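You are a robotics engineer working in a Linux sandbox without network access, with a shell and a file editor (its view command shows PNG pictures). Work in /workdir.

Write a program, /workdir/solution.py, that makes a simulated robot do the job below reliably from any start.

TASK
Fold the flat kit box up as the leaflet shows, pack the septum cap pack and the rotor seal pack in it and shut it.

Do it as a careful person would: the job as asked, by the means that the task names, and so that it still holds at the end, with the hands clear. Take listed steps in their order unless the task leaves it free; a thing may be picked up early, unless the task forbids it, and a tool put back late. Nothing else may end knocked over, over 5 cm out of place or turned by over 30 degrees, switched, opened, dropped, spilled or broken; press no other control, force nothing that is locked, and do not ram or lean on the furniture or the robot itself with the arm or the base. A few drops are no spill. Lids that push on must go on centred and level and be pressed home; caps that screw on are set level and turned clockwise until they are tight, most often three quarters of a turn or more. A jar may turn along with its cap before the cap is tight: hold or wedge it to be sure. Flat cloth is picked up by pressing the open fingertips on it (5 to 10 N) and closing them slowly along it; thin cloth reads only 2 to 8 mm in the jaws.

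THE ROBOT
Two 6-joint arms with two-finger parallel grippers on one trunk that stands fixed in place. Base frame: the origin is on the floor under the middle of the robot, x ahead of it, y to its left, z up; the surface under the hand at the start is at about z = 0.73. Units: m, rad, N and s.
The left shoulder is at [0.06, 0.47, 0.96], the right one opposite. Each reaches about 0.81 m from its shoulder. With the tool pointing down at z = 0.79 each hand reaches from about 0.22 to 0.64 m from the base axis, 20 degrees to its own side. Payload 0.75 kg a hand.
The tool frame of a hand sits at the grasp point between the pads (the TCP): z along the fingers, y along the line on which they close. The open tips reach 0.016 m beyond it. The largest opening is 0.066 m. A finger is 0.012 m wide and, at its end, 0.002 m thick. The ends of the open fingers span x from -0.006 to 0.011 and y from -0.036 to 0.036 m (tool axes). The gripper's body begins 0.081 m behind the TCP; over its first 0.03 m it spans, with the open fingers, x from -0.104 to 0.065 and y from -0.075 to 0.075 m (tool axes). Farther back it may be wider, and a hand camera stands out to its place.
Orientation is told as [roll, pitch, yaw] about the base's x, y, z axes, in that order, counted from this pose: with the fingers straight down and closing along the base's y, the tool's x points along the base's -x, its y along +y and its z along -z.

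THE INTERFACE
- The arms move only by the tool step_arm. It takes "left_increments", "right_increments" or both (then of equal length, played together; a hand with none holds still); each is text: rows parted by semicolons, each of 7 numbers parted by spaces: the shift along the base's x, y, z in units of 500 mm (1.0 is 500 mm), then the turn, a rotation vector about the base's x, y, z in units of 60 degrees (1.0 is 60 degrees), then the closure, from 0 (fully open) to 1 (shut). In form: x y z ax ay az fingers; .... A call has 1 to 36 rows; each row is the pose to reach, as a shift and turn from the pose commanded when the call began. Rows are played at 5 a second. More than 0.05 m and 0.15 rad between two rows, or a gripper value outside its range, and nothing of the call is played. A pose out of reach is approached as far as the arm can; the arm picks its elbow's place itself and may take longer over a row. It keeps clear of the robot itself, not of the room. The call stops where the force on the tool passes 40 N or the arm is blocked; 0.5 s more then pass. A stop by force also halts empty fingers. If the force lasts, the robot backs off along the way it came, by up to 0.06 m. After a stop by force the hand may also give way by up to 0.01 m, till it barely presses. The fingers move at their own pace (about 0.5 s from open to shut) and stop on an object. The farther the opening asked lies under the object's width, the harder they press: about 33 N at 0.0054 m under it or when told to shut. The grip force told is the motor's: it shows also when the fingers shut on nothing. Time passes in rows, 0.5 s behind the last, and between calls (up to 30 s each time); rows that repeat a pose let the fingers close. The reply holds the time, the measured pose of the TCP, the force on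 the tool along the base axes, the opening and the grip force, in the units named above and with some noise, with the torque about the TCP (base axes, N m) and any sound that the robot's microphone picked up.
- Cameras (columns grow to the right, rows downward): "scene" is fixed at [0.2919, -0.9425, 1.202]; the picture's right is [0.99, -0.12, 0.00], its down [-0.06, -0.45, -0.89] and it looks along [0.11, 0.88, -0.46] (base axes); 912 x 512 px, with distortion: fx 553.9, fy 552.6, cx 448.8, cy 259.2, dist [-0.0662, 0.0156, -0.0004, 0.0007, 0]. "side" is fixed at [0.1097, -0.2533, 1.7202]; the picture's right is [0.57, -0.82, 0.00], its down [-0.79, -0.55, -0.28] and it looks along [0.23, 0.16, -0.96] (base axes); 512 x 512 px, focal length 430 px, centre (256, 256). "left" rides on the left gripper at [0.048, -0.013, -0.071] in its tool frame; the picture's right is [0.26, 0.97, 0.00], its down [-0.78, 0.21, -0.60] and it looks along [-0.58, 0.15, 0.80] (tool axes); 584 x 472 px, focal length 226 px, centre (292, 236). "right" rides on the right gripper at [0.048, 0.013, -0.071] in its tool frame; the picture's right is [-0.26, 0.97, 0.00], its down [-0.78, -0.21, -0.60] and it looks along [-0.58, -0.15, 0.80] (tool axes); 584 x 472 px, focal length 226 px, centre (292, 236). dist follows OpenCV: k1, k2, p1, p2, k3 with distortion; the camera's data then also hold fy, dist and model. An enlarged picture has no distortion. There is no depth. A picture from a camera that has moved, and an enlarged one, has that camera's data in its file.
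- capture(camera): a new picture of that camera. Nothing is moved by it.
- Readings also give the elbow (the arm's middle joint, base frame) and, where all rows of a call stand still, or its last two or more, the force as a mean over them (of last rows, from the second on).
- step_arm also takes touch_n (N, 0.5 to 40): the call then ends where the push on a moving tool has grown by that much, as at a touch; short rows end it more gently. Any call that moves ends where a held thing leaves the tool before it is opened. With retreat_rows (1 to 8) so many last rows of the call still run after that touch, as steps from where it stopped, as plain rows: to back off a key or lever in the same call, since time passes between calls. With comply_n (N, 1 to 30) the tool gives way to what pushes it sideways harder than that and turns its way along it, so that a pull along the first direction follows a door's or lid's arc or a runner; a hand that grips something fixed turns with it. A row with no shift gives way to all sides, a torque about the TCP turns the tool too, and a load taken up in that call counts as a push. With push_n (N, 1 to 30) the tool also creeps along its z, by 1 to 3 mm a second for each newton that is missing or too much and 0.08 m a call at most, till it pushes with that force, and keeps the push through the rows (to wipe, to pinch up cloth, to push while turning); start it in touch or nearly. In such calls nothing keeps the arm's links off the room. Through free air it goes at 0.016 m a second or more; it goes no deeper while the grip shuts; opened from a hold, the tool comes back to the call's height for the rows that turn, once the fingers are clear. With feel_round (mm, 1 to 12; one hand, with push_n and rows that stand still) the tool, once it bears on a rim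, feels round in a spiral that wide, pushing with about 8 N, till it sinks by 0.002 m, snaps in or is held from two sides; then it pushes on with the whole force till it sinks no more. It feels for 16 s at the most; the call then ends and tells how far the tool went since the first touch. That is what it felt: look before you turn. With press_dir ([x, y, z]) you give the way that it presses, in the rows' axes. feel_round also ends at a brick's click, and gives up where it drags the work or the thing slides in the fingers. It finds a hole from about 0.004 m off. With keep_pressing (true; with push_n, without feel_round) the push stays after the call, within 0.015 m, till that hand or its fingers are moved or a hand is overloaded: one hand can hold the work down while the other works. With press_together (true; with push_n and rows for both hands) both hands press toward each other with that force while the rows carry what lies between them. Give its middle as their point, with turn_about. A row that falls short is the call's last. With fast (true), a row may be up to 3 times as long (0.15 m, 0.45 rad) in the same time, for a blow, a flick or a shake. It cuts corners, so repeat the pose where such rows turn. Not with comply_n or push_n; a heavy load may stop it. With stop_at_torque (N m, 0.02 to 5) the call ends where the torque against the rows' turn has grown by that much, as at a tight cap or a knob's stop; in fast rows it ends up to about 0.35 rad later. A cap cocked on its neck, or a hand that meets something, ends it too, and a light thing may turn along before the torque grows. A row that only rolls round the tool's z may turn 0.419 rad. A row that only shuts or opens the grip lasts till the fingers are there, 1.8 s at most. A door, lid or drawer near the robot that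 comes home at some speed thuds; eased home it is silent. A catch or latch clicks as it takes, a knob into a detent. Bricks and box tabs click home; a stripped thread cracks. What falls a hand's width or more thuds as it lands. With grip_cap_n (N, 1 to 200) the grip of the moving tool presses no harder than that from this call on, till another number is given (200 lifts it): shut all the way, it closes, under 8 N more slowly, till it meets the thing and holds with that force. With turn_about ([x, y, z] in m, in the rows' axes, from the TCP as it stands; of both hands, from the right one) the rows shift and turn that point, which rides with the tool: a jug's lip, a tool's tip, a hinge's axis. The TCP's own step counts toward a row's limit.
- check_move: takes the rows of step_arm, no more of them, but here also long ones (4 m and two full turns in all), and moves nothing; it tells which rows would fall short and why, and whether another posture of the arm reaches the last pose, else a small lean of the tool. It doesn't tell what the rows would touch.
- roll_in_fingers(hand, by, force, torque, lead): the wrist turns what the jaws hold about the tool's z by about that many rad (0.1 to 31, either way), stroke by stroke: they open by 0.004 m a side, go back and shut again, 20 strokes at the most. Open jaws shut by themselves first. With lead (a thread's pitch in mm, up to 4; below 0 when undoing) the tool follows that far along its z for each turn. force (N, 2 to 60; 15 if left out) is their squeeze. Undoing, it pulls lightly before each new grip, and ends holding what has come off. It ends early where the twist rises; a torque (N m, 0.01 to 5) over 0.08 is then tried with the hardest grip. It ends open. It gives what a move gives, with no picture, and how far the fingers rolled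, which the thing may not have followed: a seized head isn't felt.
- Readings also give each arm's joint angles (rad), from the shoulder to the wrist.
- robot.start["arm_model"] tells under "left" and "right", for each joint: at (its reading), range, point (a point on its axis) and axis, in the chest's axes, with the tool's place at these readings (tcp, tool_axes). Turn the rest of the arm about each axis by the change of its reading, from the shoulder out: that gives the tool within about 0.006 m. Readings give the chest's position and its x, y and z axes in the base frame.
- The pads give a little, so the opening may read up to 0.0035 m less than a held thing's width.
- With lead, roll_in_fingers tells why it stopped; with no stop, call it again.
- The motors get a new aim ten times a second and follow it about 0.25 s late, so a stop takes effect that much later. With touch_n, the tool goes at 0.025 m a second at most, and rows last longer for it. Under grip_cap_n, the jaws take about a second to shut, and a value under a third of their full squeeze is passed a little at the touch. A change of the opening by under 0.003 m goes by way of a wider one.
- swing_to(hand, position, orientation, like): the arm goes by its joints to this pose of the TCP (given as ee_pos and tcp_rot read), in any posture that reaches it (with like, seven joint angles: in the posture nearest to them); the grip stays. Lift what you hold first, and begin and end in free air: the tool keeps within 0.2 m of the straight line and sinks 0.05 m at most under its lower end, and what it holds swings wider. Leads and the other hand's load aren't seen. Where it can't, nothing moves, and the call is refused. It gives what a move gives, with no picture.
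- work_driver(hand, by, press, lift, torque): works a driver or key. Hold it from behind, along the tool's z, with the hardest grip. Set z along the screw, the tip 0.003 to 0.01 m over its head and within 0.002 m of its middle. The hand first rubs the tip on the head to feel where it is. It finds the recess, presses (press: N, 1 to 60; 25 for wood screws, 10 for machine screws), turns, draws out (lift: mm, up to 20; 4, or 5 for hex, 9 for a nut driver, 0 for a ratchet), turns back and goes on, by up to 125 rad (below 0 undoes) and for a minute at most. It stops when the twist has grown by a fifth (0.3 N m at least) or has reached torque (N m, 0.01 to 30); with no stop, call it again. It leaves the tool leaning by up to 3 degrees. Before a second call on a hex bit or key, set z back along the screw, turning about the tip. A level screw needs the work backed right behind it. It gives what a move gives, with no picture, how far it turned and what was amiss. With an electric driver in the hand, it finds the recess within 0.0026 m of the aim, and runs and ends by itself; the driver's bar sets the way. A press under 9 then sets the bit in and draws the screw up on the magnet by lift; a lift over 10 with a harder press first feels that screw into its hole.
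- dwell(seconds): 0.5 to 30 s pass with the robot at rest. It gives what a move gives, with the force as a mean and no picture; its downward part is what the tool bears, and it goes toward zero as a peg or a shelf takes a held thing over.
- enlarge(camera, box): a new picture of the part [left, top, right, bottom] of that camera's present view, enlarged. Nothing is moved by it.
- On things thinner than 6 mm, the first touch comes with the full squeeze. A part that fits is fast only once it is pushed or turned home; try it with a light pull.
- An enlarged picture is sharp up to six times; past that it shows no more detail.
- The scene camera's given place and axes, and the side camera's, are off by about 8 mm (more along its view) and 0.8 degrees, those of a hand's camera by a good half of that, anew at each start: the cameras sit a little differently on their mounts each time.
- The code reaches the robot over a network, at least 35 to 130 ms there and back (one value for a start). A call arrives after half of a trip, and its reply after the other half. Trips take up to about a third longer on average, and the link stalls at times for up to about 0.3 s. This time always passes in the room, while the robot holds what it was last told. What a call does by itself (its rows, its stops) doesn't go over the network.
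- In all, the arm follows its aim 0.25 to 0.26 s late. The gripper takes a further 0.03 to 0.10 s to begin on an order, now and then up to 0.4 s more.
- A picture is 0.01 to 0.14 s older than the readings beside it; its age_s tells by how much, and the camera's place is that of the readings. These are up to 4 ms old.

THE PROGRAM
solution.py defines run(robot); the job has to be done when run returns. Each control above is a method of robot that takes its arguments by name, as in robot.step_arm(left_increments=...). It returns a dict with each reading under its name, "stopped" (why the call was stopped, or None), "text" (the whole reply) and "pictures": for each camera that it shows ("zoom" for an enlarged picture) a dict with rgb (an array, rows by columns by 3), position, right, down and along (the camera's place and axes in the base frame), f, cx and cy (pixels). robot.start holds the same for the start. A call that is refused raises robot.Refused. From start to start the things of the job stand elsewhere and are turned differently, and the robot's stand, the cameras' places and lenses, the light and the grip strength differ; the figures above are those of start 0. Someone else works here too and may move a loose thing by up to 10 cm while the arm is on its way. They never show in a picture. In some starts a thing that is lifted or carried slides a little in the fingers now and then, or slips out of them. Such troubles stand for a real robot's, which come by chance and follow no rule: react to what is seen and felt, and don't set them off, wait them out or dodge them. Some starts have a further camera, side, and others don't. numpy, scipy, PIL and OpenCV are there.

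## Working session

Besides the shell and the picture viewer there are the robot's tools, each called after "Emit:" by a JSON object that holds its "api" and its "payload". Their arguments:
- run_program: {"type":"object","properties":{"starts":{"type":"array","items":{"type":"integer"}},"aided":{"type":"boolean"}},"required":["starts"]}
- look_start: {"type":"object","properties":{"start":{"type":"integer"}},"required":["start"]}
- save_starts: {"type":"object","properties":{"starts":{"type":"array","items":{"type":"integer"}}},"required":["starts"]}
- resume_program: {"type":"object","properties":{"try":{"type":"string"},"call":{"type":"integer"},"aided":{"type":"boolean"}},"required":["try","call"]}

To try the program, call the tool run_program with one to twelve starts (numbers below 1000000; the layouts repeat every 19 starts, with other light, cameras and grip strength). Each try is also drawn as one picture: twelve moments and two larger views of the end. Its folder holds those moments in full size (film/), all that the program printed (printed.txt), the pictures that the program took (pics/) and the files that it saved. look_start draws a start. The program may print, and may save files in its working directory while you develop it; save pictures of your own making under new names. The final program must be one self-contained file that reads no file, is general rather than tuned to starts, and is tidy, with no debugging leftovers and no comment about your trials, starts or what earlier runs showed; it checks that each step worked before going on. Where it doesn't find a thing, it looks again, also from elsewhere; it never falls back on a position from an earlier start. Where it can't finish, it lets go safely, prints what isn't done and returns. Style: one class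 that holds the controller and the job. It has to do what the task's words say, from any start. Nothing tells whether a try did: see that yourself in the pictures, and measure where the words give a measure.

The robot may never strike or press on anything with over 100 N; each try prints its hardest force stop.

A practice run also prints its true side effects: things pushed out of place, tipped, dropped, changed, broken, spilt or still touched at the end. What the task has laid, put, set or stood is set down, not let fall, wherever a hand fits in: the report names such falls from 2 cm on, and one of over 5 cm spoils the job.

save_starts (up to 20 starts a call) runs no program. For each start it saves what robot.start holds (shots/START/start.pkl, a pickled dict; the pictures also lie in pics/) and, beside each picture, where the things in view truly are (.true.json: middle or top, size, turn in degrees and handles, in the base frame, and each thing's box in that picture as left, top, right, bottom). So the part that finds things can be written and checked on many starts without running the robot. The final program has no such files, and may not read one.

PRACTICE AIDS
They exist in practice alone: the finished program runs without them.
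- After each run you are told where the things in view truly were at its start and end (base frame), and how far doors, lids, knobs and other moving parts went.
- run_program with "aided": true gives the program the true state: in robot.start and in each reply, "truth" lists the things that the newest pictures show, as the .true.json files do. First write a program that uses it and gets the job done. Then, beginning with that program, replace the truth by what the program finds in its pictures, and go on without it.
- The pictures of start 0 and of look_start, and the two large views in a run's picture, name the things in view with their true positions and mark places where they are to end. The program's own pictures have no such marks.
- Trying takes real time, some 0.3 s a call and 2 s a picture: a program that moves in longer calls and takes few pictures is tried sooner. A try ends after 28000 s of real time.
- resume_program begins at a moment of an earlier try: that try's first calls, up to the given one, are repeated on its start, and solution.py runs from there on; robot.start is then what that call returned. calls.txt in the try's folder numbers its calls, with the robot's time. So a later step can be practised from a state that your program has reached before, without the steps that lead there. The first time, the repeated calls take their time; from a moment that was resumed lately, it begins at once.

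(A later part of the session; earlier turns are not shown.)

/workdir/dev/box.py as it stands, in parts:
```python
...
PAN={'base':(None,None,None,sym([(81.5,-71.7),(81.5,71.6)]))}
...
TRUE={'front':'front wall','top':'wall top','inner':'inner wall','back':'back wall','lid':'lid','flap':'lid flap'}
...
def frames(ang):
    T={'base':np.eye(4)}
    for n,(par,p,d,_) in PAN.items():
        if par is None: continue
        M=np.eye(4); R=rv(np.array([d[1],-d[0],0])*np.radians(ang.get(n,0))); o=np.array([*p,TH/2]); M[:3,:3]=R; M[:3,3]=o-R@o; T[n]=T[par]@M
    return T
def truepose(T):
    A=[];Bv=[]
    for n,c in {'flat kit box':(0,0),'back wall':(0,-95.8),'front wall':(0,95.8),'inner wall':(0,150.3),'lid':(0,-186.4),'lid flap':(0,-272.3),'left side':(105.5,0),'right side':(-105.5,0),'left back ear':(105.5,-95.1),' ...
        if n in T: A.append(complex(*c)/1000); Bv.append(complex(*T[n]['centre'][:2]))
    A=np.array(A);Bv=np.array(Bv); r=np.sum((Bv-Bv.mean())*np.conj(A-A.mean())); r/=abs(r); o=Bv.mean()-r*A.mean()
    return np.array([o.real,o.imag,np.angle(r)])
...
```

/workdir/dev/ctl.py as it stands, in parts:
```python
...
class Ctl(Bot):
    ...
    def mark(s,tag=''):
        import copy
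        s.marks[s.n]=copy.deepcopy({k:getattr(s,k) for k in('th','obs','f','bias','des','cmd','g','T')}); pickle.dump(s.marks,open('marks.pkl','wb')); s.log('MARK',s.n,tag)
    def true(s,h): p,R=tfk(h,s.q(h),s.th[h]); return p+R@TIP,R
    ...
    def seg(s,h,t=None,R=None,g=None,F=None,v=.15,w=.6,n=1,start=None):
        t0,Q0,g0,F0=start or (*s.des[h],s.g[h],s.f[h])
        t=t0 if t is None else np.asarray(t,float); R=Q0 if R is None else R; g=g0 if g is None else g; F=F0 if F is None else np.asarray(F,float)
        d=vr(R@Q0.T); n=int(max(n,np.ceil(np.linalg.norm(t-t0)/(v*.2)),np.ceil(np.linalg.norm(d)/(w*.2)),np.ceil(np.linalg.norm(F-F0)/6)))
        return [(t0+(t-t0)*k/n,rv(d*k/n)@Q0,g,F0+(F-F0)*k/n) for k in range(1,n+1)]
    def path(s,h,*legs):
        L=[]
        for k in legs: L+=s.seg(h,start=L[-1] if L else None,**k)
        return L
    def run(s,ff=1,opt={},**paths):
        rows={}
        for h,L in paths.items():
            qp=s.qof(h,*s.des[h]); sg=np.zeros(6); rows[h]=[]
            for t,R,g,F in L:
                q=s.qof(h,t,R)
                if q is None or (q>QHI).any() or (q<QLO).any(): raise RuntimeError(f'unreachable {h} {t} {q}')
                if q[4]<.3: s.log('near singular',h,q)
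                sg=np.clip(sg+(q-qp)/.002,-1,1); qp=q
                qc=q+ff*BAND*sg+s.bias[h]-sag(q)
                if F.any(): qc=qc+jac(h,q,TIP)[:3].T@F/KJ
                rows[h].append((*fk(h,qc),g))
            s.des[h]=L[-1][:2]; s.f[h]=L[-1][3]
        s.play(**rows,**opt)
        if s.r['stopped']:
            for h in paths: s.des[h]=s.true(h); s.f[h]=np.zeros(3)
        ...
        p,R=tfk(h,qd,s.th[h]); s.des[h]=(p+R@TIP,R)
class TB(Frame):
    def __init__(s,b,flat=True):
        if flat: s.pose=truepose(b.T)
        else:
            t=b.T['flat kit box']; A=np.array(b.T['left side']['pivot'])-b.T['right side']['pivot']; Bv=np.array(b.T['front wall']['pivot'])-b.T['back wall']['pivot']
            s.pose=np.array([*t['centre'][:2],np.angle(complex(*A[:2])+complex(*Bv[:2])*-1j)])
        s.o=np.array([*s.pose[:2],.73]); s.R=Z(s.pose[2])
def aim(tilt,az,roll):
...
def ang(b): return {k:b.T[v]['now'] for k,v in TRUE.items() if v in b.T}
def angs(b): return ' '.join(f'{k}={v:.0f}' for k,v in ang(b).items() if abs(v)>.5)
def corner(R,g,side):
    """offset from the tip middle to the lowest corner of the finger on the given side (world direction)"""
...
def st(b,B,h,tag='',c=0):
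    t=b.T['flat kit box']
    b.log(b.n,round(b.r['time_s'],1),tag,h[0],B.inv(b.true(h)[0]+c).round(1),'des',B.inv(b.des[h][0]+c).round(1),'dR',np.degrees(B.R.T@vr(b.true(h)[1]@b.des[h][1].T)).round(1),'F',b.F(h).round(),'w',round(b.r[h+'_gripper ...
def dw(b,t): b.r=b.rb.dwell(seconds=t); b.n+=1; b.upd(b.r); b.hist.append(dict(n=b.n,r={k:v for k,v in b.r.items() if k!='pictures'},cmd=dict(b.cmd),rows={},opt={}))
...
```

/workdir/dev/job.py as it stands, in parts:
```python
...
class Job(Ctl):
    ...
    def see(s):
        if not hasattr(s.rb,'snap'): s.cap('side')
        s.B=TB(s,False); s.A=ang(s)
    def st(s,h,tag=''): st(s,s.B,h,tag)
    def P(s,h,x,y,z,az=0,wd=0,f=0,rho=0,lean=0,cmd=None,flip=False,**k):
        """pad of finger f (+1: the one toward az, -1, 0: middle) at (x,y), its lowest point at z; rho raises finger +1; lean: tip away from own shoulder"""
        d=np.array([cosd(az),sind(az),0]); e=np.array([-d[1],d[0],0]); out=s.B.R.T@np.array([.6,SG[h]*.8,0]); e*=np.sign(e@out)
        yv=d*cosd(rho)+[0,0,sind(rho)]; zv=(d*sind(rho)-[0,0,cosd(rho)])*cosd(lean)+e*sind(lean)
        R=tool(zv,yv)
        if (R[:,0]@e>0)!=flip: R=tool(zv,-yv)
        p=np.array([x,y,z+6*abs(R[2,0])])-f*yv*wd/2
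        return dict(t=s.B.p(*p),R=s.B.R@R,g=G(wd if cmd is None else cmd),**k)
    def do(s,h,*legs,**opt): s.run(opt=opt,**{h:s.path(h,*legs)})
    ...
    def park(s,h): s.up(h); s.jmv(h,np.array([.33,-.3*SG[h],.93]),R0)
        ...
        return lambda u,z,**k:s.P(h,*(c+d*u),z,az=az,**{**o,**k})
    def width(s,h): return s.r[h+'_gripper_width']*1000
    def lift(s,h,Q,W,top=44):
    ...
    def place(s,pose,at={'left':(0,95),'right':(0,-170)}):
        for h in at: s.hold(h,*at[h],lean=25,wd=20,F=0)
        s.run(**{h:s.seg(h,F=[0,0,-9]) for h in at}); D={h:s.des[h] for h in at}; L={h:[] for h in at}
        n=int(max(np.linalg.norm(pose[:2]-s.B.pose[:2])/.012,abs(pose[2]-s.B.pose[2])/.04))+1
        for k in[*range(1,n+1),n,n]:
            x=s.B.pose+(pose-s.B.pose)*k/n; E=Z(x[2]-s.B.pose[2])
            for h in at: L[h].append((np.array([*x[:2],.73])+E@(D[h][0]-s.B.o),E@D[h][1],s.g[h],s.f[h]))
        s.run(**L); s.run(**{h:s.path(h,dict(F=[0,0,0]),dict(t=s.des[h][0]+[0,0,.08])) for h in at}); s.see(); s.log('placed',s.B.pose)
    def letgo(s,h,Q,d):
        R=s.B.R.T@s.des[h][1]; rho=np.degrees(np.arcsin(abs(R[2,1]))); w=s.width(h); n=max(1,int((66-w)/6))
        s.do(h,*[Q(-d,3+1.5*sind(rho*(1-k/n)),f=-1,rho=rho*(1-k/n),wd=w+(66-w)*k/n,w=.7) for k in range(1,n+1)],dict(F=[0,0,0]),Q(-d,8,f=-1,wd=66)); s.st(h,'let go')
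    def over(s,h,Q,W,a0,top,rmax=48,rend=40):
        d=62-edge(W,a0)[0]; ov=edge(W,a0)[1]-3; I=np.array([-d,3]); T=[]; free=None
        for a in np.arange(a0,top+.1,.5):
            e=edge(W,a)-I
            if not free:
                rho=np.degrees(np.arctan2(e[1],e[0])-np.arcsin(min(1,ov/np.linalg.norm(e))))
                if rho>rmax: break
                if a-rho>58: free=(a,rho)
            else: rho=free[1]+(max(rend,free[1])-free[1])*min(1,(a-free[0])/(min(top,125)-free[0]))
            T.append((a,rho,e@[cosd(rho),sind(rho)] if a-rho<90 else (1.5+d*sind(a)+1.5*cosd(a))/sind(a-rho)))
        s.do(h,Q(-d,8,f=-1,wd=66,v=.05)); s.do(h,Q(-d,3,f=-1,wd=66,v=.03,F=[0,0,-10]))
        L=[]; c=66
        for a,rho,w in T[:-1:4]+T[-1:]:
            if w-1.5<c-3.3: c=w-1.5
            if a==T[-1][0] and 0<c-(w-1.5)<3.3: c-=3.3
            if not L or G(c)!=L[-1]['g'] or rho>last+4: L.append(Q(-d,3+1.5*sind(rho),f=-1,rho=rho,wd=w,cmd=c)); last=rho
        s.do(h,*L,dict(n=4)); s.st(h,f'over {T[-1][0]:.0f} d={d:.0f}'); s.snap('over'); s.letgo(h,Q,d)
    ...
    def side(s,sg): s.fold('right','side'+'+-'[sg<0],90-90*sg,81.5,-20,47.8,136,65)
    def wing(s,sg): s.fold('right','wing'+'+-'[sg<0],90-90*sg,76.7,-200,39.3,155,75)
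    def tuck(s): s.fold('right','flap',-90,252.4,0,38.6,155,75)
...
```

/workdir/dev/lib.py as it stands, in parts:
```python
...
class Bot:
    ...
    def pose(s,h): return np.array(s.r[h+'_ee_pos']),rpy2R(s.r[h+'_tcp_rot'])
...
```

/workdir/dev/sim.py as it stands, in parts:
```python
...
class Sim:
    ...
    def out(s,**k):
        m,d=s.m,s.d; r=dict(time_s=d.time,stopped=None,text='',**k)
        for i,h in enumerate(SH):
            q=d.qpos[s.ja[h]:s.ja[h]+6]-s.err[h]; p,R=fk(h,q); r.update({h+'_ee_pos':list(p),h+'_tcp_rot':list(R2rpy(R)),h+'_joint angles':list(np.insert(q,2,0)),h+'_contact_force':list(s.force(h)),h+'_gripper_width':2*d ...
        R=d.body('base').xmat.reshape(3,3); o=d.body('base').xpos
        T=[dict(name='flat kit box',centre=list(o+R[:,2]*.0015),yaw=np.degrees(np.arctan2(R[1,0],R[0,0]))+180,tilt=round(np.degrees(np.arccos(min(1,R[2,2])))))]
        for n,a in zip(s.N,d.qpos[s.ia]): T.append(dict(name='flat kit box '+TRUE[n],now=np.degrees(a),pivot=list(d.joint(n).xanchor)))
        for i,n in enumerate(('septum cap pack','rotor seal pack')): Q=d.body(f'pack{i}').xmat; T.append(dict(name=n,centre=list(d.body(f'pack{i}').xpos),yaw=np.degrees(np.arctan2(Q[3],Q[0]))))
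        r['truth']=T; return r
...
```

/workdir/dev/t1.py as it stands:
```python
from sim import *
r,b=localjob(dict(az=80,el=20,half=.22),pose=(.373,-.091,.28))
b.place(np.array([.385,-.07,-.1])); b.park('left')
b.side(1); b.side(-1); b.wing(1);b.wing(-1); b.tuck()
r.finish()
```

```bash
cd /workdir/dev; python - <<'E'
s=open('job.py').read()
s=s.replace("        s.run(**L); s.run(**{h:s.path(h,dict(F","""        s.run(**L); T={h:s.des[h][0] for h in at}
        for i in range(3):
            e={h:(T[h]-s.true(h)[0])*[1,1,0] for h in at}; s.log('place err',[(v*1000).round()[:2] for v in e.values()])
            if max(map(np.linalg.norm,e.values()))<.004: break
            s.run(**{h:s.seg(h,s.des[h][0]+e[h],v=.04) for h in at})
        s.run(**{h:s.path(h,dict(t=s.true(h)[0]*[1,1,0]+s.des[h][0]*[0,0,1],n=2)) for h in at})
        s.run(**{h:s.path(h,dict(F""")
s=s.replace("; s.st(h,'let go')","")
open('job.py','w').write(s)
s=open('ctl.py').read()
s=s.replace("if q[4]<.3:","if q[4]<.22:")
s=s.replace("'des',B.inv(b.des[h][0]+c).round(1),'dR',np.degrees(B.R.T@vr(b.true(h)[1]@b.des[h][1].T)).round(1),","'dR',np.degrees(B.R.T@vr(b.true(h)[1]@b.des[h][1].T)).round(1),").replace("B.inv(b.true(h)[0]+c).round(1),","'e',(B.inv(b.true(h)[0])-B.inv(b.des[h][0])).round().astype(int),").replace("round(b.r['time_s'],1),tag","tag").replace("b.F(h).round(),","b.F(h).round().astype(int),").replace("angs(b),B.inv(np.array(t['centre'])).round()[:3],t['tilt'])","angs(b),B.inv(np.array(t['centre'])).round().astype(int)[:2],t['tilt'] or '')")
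s=s.replace("def angs(b): return ' '.join(f'{k}={v:.0f}' for k,v in ang(b).items() if abs(v)>.5)","def angs(b):\n    A=ang(b); P=b.__dict__.setdefault('shown',{}); C={k:v for k,v in A.items() if abs(v-P.get(k,0))>1.5}; P.update(C); return ' '.join(f'{k}={v:.0f}' for k,v in C.items())")
open('ctl.py','w').write(s)
E
cat > ../solution.py <<'E'
import sys; sys.path.insert(0,'/workdir/dev')
from job import *
def run(robot):
    b=Job(robot,('012_start4',37)); b.see()
    b.place(np.array([.385,-.07,-.1])); b.park('left'); b.mark()
    b.side(1); b.side(-1); b.mark()
    b.wing(1); b.wing(-1); b.tuck(); b.park('right'); b.see(); b.st('right'); b.mark()
E
cd ..; python dev/dry.py 4 012_start4 37
```

```text
dry ok: calls 65 time 112
```

Emit:
{"api": "resume_program", "payload": {"try": "012_start4", "call": 37, "aided": true}}

```text
start 4: the program crashed; ended at 149 s after 42 calls; force stops 1, the hardest at 43 N; side effects: none; picture: runs/029_start4/film.png
truly, at the start (base frame, m): flat kit box middle [0.373, -0.091, 0.731], turned -164.0 degrees; septum cap pack middle [0.349, 0.176, 0.742], turned -64.0 degrees; flat kit box inside top [0.374, -0.093, 0.733], turned -164.0 degrees; rotor seal pack middle [0.469, 0.15, 0.741], turned 113.0 degrees; flat kit box right side middle [0.272, -0.121, 0.731], turned to -0.0 degrees (shut 90.0, open 0.0); flat kit box front wall middle [0.346, 0.001, 0.731], turned to -0.0 degrees (shut 90.0, open 0.0); flat kit box back wall middle [0.4, -0.183, 0.731], turned to -0.0 degrees (shut 90.0, open 0.0); flat kit box right front ear middle [0.245, -0.027, 0.731], turned to -0.0 degrees (shut 90.0, open 0.0); flat kit box right back ear middle [0.298, -0.212, 0.731], turned to 0.0 degrees (shut 90.0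, open 0.0); flat kit box wall top middle [0.339, 0.027, 0.731], turned to -0.0 degrees (shut 90.0, open 0.0); flat kit box left side middle [0.475, -0.062, 0.731], turned to -0.0 degrees (shut 90.0, open 0.0); flat kit box inner wall middle [0.331, 0.053, 0.731], turned to 0.0 degrees (shut 90.0, open 0.0); flat kit box left front ear middle [0.447, 0.032, 0.731], turned to -0.0 degrees (shut 90.0, open 0.0); flat kit box left back ear middle [0.501, -0.153, 0.731], turned to 0.0 degrees (shut 90.0, open 0.0); flat kit box lid middle [0.425, -0.27, 0.731], turned to 0.0 degrees (shut 90.0, open 0.0); flat kit box right lid wing middle [0.335, -0.3, 0.731], turned to 0.0 degrees (shut 90.0, open 0.0)
truly, at the end (base frame, m): flat kit box middle [0.39, -0.077, 0.732], turned -179.0 degrees; septum cap pack middle [0.349, 0.176, 0.742], turned -64.0 degrees; flat kit box inside top [0.39, -0.079, 0.733], turned -179.0 degrees; rotor seal pack middle [0.469, 0.15, 0.741], turned 113.0 degrees; flat kit box right lid wing middle [0.298, -0.268, 0.732], turned to 0.4 degrees (shut 90.0, open 0.0); flat kit box lid middle [0.393, -0.264, 0.732], turned to 0.0 degrees (shut 90.0, open 0.0); flat kit box right back ear middle [0.286, -0.174, 0.733], turned to 0.1 degrees (shut 90.0, open 0.0); flat kit box lid flap middle [0.395, -0.349, 0.732], turned to 0.5 degrees (shut 90.0, open 0.0); flat kit box back wall middle [0.391, -0.173, 0.732], turned to -0.1 degrees (shut 90.0, open 0.0); flat kit box left lid wing middle [0.488, -0.265, 0.733], turned to 3.9 degrees (shut 90.0, open 0.0); flat kit box right side middle [0.284, -0.079, 0.733], turned to 3.3 degrees (shut 90.0, open 0.0); flat kit box left back ear middle [0.497, -0.171, 0.732], turned to 0.1 degrees (shut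 90.0, open 0.0); flat kit box left side middle [0.495, -0.075, 0.732], turned to 0.3 degrees (shut 90.0, open 0.0); flat kit box right front ear middle [0.282, 0.018, 0.733], turned to 0.3 degrees (shut 90.0, open 0.0); flat kit box front wall middle [0.388, 0.018, 0.732], turned to 0.3 degrees (shut 90.0, open 0.0); flat kit box inner wall middle [0.387, 0.073, 0.732], turned to -0.0 degrees (shut 90.0, open 0.0)
truly, parts that move: flat kit box right side turns from 90 (shut) to 0 (open) degrees: -0 at the start, -0 to 3.3 on the way, 3.3 at the end; flat kit box front wall turns from 90 (shut) to 0 (open) degrees: -0 at the start, -0.1 to 0.3 on the way, 0.3 at the end; flat kit box back wall turns from 90 (shut) to 0 (open) degrees: -0 at the start, -0.2 to 0.2 on the way, -0.1 at the end; flat kit box right front ear turns from 90 (shut) to 0 (open) degrees: -0 at the start, -0 to 0.3 on the way, 0.3 at the end; flat kit box right back ear turns from 90 (shut) to 0 (open) degrees: 0 at the start, 0 to 0.1 on the way, 0.1 at the end; flat kit box wall top turns from 90 (shut) to 0 (open) degrees: -0 at the start, -0 to 0.8 on the way, 0.7 at the end; flat kit box left side turns from 90 (shut) to 0 (open) degrees: -0 at the start, -0 to 0.3 on the way, 0.3 at the end; flat kit box inner wall turns from 90 (shut) to 0 (open) degrees: 0 at the start, 0 to 0 on the way, -0 at the end
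Traceback (most recent call last):
  File "solution.py", line 7, in run
    b.wing(1); b.wing(-1); b.tuck(); b.park('right'); b.see(); b.st('right'); b.mark()
               ~~~~~~^^^^
  File "/workdir/dev/job.py", line 88, in wing
    def wing(s,sg): s.fold('right','wing'+'+-'[sg<0],90-90*sg,76.7,-200,39.3,155,75)
                    ~~~~~~^^^^^^^^^^^^^^^^^^^^^^^^^^^^^^^^^^^^^^^^^^^^^^^^^^^^^^^^^^
  File "/workdir/dev/job.py", line 82, in fold
    if s.A[name]<15: s.lift(h,Q,W); s.see()
                     ~~~~~~^^^^^^^
  File "/workdir/dev/job.py", line 35, in lift
    s.do(h,Q(W-63,3.5,f=-1,wd=66,rho=-3.5,v=.03,F=[0,0,-10]),Q(W-63,3,f=-1,wd=63,rho=-3,cmd=59.5),Q(W-61,3,f=-1,wd=61,rho=-3,cmd=56),dict(n=2)); s.st(h,'closed')
    ~~~~^^^^^^^^^^^^^^^^^^^^^^^^^^^^^^^^^^^^^^^^^^^^^^^^^^^^^^^^^^^^^^^^^^^^^^^^^^^^^^^^^^^^^^^^^^^^^^^^^^^^^^^^^^^^^^^^^^^^^^^^^^^^^^^^^^^^^^^
  File "/workdir/dev/job.py", line 17, in do
    def do(s,h,*legs,**opt): s.run(opt=opt,**{h:s.path(h,*legs)})
                             ~~~~~^^^^^^^^^^^^^^^^^^^^^^^^^^^^^^^
  File "/workdir/dev/ctl.py", line 51, in run
    s.play(**rows,**opt)
    ~~~~~~^^^^^^^^^^^^^^
  File "/workdir/dev/lib.py", line 56, in play
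    if s.strict and (tx or s.r['stopped']): s.log('ABORT',s.n,s.r['stopped']); raise Abort
                                                                               ^^^^^^^^^^^
lib.Abort
```

```bash
cd /workdir; cut -c1-250 runs/029_start4/log.txt
```

```text
place err [array([30., 18.]), array([-9., 13.])]
place err [array([5., 7.]), array([ 5., -7.])]
place err [array([-2., -1.]), array([ 6., -8.])]
placed [ 0.392  -0.077   0.1458]
MARK 54 
58 closed r e [ 3 -1 -1] dR [ 0.3 -0.4 -0.4] F [ 7  7 15] w 55.2 0  [0 0] 
59 lifted r e [-2 -3 -3] dR [ 2.5  2.3 -3.3] F [ 5  7 13] w 48.2 0  [-3 -1] 
65 closed r e [-4 -1  0] dR [-0.3  0.5  0.1] F [-1 -2 19] w 56.0 0  [0 0] 
66 lifted r e [ 0  0 -4] dR [-1.2 -3.   2.6] F [-12  -7  21] w 46.7 0 side-=3 [0 0] 
MARK 68 
72 closed r e [ 1  0 -1] dR [-0.4 -0.2 -0.1] F [-4 -2  7] w 56.4 1  [0 1] 
73 lifted r e [-4 -1 -3] dR [ 1.1  1.5 -1.7] F [ 3  0 18] w 43.8 0 wing+=4 [0 1] 
ABORT 79 stopped in row 4 (right hand): the force on the tool passed its limit at 43 N (the readings are from after the stop); the commanded pose is now the measured one
```

```bash
cd /workdir/dev; cat > t3.py <<'E'
from ctl import *
acc={}
for n in range(19):
    T={}
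    for c in('side','scene'):
        for t in json.load(open(f'/workdir/shots/{n}/pics/000_{c}.true.json'))['things']: T[t['name'].replace('flat kit box ','')]=t
    x=truepose(T)
    for k,v in TRUE.items():
        if v in T: acc.setdefault(k,[]).append([*(Z(x[2]).T@(np.array(T[v]['pivot'])-[x[0],x[1],0]))[:2],*(Z(x[2]).T@(np.array(T[v]['centre'])-[x[0],x[1],0]))[:2]])
print({k:list(map(float,(np.mean(v,0)*1000).round(1))) for k,v in acc.items()})
E
python t3.py
```

```text
{'front': [-0.0, 71.6, -0.1, 95.8], 'top': [-0.1, 119.8, 0.0, 123.1], 'inner': [0.1, 126.3, 0.0, 150.3], 'back': [0.0, -71.7, -0.1, -95.8], 'lid': [-0.0, -119.5, 0.0, -186.4], 'side+': [81.5, -0.0, 105.5, 0.0], 'bear+': [106.3, -68.2, 105.5, -95.1], 'wing+': [76.8, -186.5, 95.2, -189.1], 'side-': [-81.4, -0.1, -105.6, -0.0], 'fear-': [-106.2, 68.2, -105.4, 97.5], 'bear-': [-106.2, -68.2, -105.5, -95.2], 'wing-': [-77.0, -186.3, -95.1, -189.3], 'fear+': [106.2, 68.2, 105.6, 97.3], 'flap': [-0.2, -252.4, -0.1, -272.3]}
```

```bash
cd /workdir/dev; python - <<'E'
s=open('ctl.py').read()
a=s.index("            t=b.T['flat kit box']; A=np"); b=s.index("        s.o=np.array([*s.pose[:2]")
s=s[:a]+'''            N={t['name'].replace('flat kit box ',''):t for t in b.r['truth']}; F=frames(ang(b)); A=[]; Bv=[]
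            for k,v in TRUE.items():
                par=PAN[k][0]
                if v in N and(par=='base' or TRUE[par] in N and k!='inner'):
                    p=PIV[k.strip('+-')]; A.append(complex(*(F[k]@[p[0]*(-1 if k[-1]=='-' else 1),p[1],1.5,1])[:2])/1000); Bv.append(complex(*N[v]['pivot'][:2]))
            t=N['flat kit box']; A=np.array(A+[0]); Bv=np.array(Bv+[complex(*t['centre'][:2])])
            r=np.sum((Bv-Bv.mean())*np.conj(A-A.mean()))+.01*np.exp(1j*np.radians(t['yaw']-180)); r/=abs(r); o=Bv.mean()-r*A.mean(); s.pose=np.array([o.real,o.imag,np.angle(r)])
'''+s[b:]
s=s.replace("class TB(Frame):","PIV=dict(front=(0,71.6),top=(0,119.8),inner=(0,126.3),back=(0,-71.7),lid=(0,-119.5),side=(81.5,0),bear=(106.2,-68.2),fear=(106.2,68.2),wing=(76.8,-186.4),flap=(0,-252.4))\nclass TB(Frame):")
open('ctl.py','w').write(s)
s=open('sim.py').read()
s=s.replace("pivot=list(d.joint(n).xanchor)","pivot=list(d.body(n).xpos+d.body(n).xmat.reshape(3,3)@[PIV[n.strip('+-')][0]/1000*(-1 if n[-1]=='-' else 1),PIV[n.strip('+-')][1]/1000,.0015])")
open('sim.py','w').write(s)
s=open('job.py').read()
s=s.replace("s.cap('side')\n","s.cap('side'); s.cap('scene')\n")
s=s.replace("    def width(s,h)","""    def press(s,h,k,F=10):
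        s.do(h,dict(k,v=.03,F=[0,0,-3])); r=np.linalg.norm(s.F(h)); F=float(np.clip(3+(28-r)/1.8,3,F)); s.do(h,dict(F=[0,0,-F])); s.log('   press',round(r),round(F),s.F(h).round())
    def width(s,h)""")
s=s.replace("s.do(h,Q(W-63,3.5,f=-1,wd=66,rho=-3.5,v=.03,F=[0,0,-10]),Q(W-63,3,f=-1,wd=63","s.press(h,Q(W-63,3.5,f=-1,wd=66,rho=-3.5)); s.do(h,Q(W-63,3,f=-1,wd=63")
s=s.replace("s.do(h,Q(-d,3,f=-1,wd=66,v=.03,F=[0,0,-10]))","s.press(h,Q(-d,3,f=-1,wd=66))")
open('job.py','w').write(s)
E
python t1.py | tail -3; cd ..; python dev/dry.py 4 012_start4 37
```

```text
103 over 155 d=26 r e [-1 -2 -1] dR [-0.3  0.3 -0.4] F [ 0 -1  9] w 9.7 0 flap=126 [ 1 14] 
   press 2 10 [-1. -1.  8.]
108 over 155 d=46 r e [-1 -2 -1] dR [-0.1  0.3 -0.4] F [ 0 -1 11] w 19.2 1 flap=155 [0 0] 
dry ok: calls 88 time 121
```

Emit:
{"api": "resume_program", "payload": {"try": "012_start4", "call": 37, "aided": true}}

```text
start 4: the program ran to its end; ended at 184 s after 64 calls; force stops 0; side effects: none; picture: runs/030_start4/film.png
truly, at the start (base frame, m): flat kit box middle [0.373, -0.091, 0.731], turned -164.0 degrees; septum cap pack middle [0.349, 0.176, 0.742], turned -64.0 degrees; flat kit box inside top [0.374, -0.093, 0.733], turned -164.0 degrees; rotor seal pack middle [0.469, 0.15, 0.741], turned 113.0 degrees; flat kit box right side middle [0.272, -0.121, 0.731], turned to -0.0 degrees (shut 90.0, open 0.0); flat kit box front wall middle [0.346, 0.001, 0.731], turned to -0.0 degrees (shut 90.0, open 0.0); flat kit box back wall middle [0.4, -0.183, 0.731], turned to -0.0 degrees (shut 90.0, open 0.0); flat kit box right front ear middle [0.245, -0.027, 0.731], turned to -0.0 degrees (shut 90.0, open 0.0); flat kit box right back ear middle [0.298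, -0.212, 0.731], turned to 0.0 degrees (shut 90.0, open 0.0); flat kit box wall top middle [0.339, 0.027, 0.731], turned to -0.0 degrees (shut 90.0, open 0.0); flat kit box left side middle [0.475, -0.062, 0.731], turned to -0.0 degrees (shut 90.0, open 0.0); flat kit box inner wall middle [0.331, 0.053, 0.731], turned to 0.0 degrees (shut 90.0, open 0.0); flat kit box left front ear middle [0.447, 0.032, 0.731], turned to -0.0 degrees (shut 90.0, open 0.0); flat kit box left back ear middle [0.501, -0.153, 0.731], turned to 0.0 degrees (shut 90.0, open 0.0); flat kit box lid middle [0.425, -0.27, 0.731], turned to 0.0 degrees (shut 90.0, open 0.0); flat kit box right lid wing middle [0.335, -0.3, 0.731], turned to 0.0 degrees (shut 90.0, open 0.0)
truly, at the end (base frame, m): flat kit box middle [0.395, -0.073, 0.732], turned -179.0 degrees; septum cap pack middle [0.349, 0.176, 0.742], turned -64.0 degrees; flat kit box inside top [0.395, -0.075, 0.733], turned -179.0 degrees; rotor seal pack middle [0.469, 0.15, 0.741], turned 113.0 degrees; flat kit box right lid wing middle [0.303, -0.264, 0.732], turned to 0.6 degrees (shut 90.0, open 0.0); flat kit box lid flap middle [0.399, -0.345, 0.736], turned to 13.4 degrees (shut 90.0, open 0.0); flat kit box lid middle [0.398, -0.26, 0.731], turned to 0.0 degrees (shut 90.0, open 0.0); flat kit box right back ear middle [0.292, -0.17, 0.736], turned to 0.1 degrees (shut 90.0, open 0.0); flat kit box back wall middle [0.397, -0.169, 0.732], turned to -0.0 degrees (shut 90.0, open 0.0); flat kit box left lid wing middle [0.493, -0.261, 0.732], turned to 0.4 degrees (shut 90.0, open 0.0); flat kit box left back ear middle [0.502, -0.167, 0.734], turned to 0.0 degrees (shut 90.0, open 0.0); flat kit box right side middle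 [0.29, -0.075, 0.736], turned to 11.3 degrees (shut 90.0, open 0.0); flat kit box inner wall middle [0.393, 0.077, 0.732], turned to 0.0 degrees (shut 90.0, open 0.0); flat kit box wall top middle [0.393, 0.05, 0.732], turned to 0.8 degrees (shut 90.0, open 0.0); flat kit box right front ear middle [0.288, 0.022, 0.736], turned to 0.1 degrees (shut 90.0, open 0.0); flat kit box left side middle [0.501, -0.072, 0.734], turned to 6.9 degrees (shut 90.0, open 0.0)
truly, parts that move: flat kit box right side turns from 90 (shut) to 0 (open) degrees: -0 at the start, -0 to 11.3 on the way, 11.3 at the end; flat kit box front wall turns from 90 (shut) to 0 (open) degrees: -0 at the start, -0.1 to 0.2 on the way, 0.2 at the end; flat kit box back wall turns from 90 (shut) to 0 (open) degrees: -0 at the start, -0.2 to 0.1 on the way, -0 at the end; flat kit box right front ear turns from 90 (shut) to 0 (open) degrees: -0 at the start, -0 to 0.1 on the way, 0.1 at the end; flat kit box right back ear turns from 90 (shut) to 0 (open) degrees: 0 at the start, 0 to 0.1 on the way, 0.1 at the end; flat kit box wall top turns from 90 (shut) to 0 (open) degrees: -0 at the start, -0 to 0.9 on the way, 0.8 at the end; flat kit box left side turns from 90 (shut) to 0 (open) degrees: -0 at the start, -0 to 6.9 on the way, 6.9 at the end; flat kit box inner wall turns from 90 (shut) to 0 (open) degrees: 0 at the start, 0 to 0 on the way, 0 at the end
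```

```bash
cd /workdir; cut -c1-250 runs/030_start4/log.txt
```

```text
place err [array([30., 17.]), array([-10.,  13.])]
place err [array([5., 7.]), array([ 5., -6.])]
place err [array([-1., -1.]), array([ 5., -7.])]
placed [ 0.3926 -0.0784  0.0397]
MARK 54 
   press 16 10 [12. 11. 13.]
60 closed r e [ 1  0 -1] dR [-0.3 -0.2 -0.3] F [-10  -9  13] w 56.9 5  [-1  0] 
61 lifted r e [-4 -2 -4] dR [ 2.2  2.  -3.4] F [ 5  5 15] w 47.9 0 side+=7 [-2  0] 
   press 13 10 [ 4.  5. 10.]
69 closed r e [-3  4  0] dR [0.6 0.  0. ] F [ 3  8 15] w 55.5 0  [0 0] 
70 lifted r e [-1  3 -4] dR [-0.6 -3.7  3.1] F [-10  -4  20] w 47.3 0 side-=11 [0 0] 
MARK 72 
   press 19 8 [-4. -2.  9.]
78 closed r e [ 2  0 -1] dR [-0.1 -0.2 -0.1] F [-5 -2  6] w 55.7 1  [0 0] 
79 lifted r e [-3 -1 -4] dR [ 0.4  1.4 -1.2] F [ 0  0 17] w 41.6 0  [ 0 -1] 
   press 18 9 [ 1.  1. 17.]
87 closed r e [-2  2  3] dR [ 0.1  0.2 -0.2] F [-2  1 23] w 56.0 1  [1 0] 
88 lifted r e [-1  2 -3] dR [-0.5 -1.4  1.2] F [-15  -3  17] w 43.7 0  [1 0] 
   press 21 7 [-4. -1. 12.]
96 closed r e [-2 -4 -1] dR [-0.4  0.6  0. ] F [-8 -3 16] w 55.9 0  [0 0] 
97 lifted r e [-1 -1 -4] dR [ 1.6  0.6 -2.4] F [ -7 -10  14] w 40.8 0 flap=13 [0 4] 
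101  r e [ 2 -1  1] dR [ 0.1 -0.2  0.3] F [ 0  0 -7] w 66.0 0  [0 0] 
MARK 101 
```

```bash
cd /workdir; ls; ls dev; wc -l dev/*.py; ls runs | tail -20
```

```text
dev
pics
runs
shots
solution.py
start0
tmp
__pycache__
box.py
cal1.py
cal2.py
ctl.py
dry.py
id1.py
job.py
lib.py
mont.py
sim.py
t1.py
t2.py
t3.py
topv.py
   84 dev/box.py
   21 dev/cal1.py
   33 dev/cal2.py
   99 dev/ctl.py
   34 dev/dry.py
    5 dev/id1.py
   92 dev/job.py
  138 dev/lib.py
   12 dev/mont.py
  113 dev/sim.py
    5 dev/t1.py
   13 dev/t2.py
   10 dev/t3.py
   16 dev/topv.py
  675 total
011_start4
012_start4
013_start4
014_start4
015_start4
016_start4
017_start4
018_start4
019_start4
020_start4
021_start4
022_start4
023_start4
024_start4
025_start4
026_start4
027_start4
028_start4
029_start4
030_start4
```

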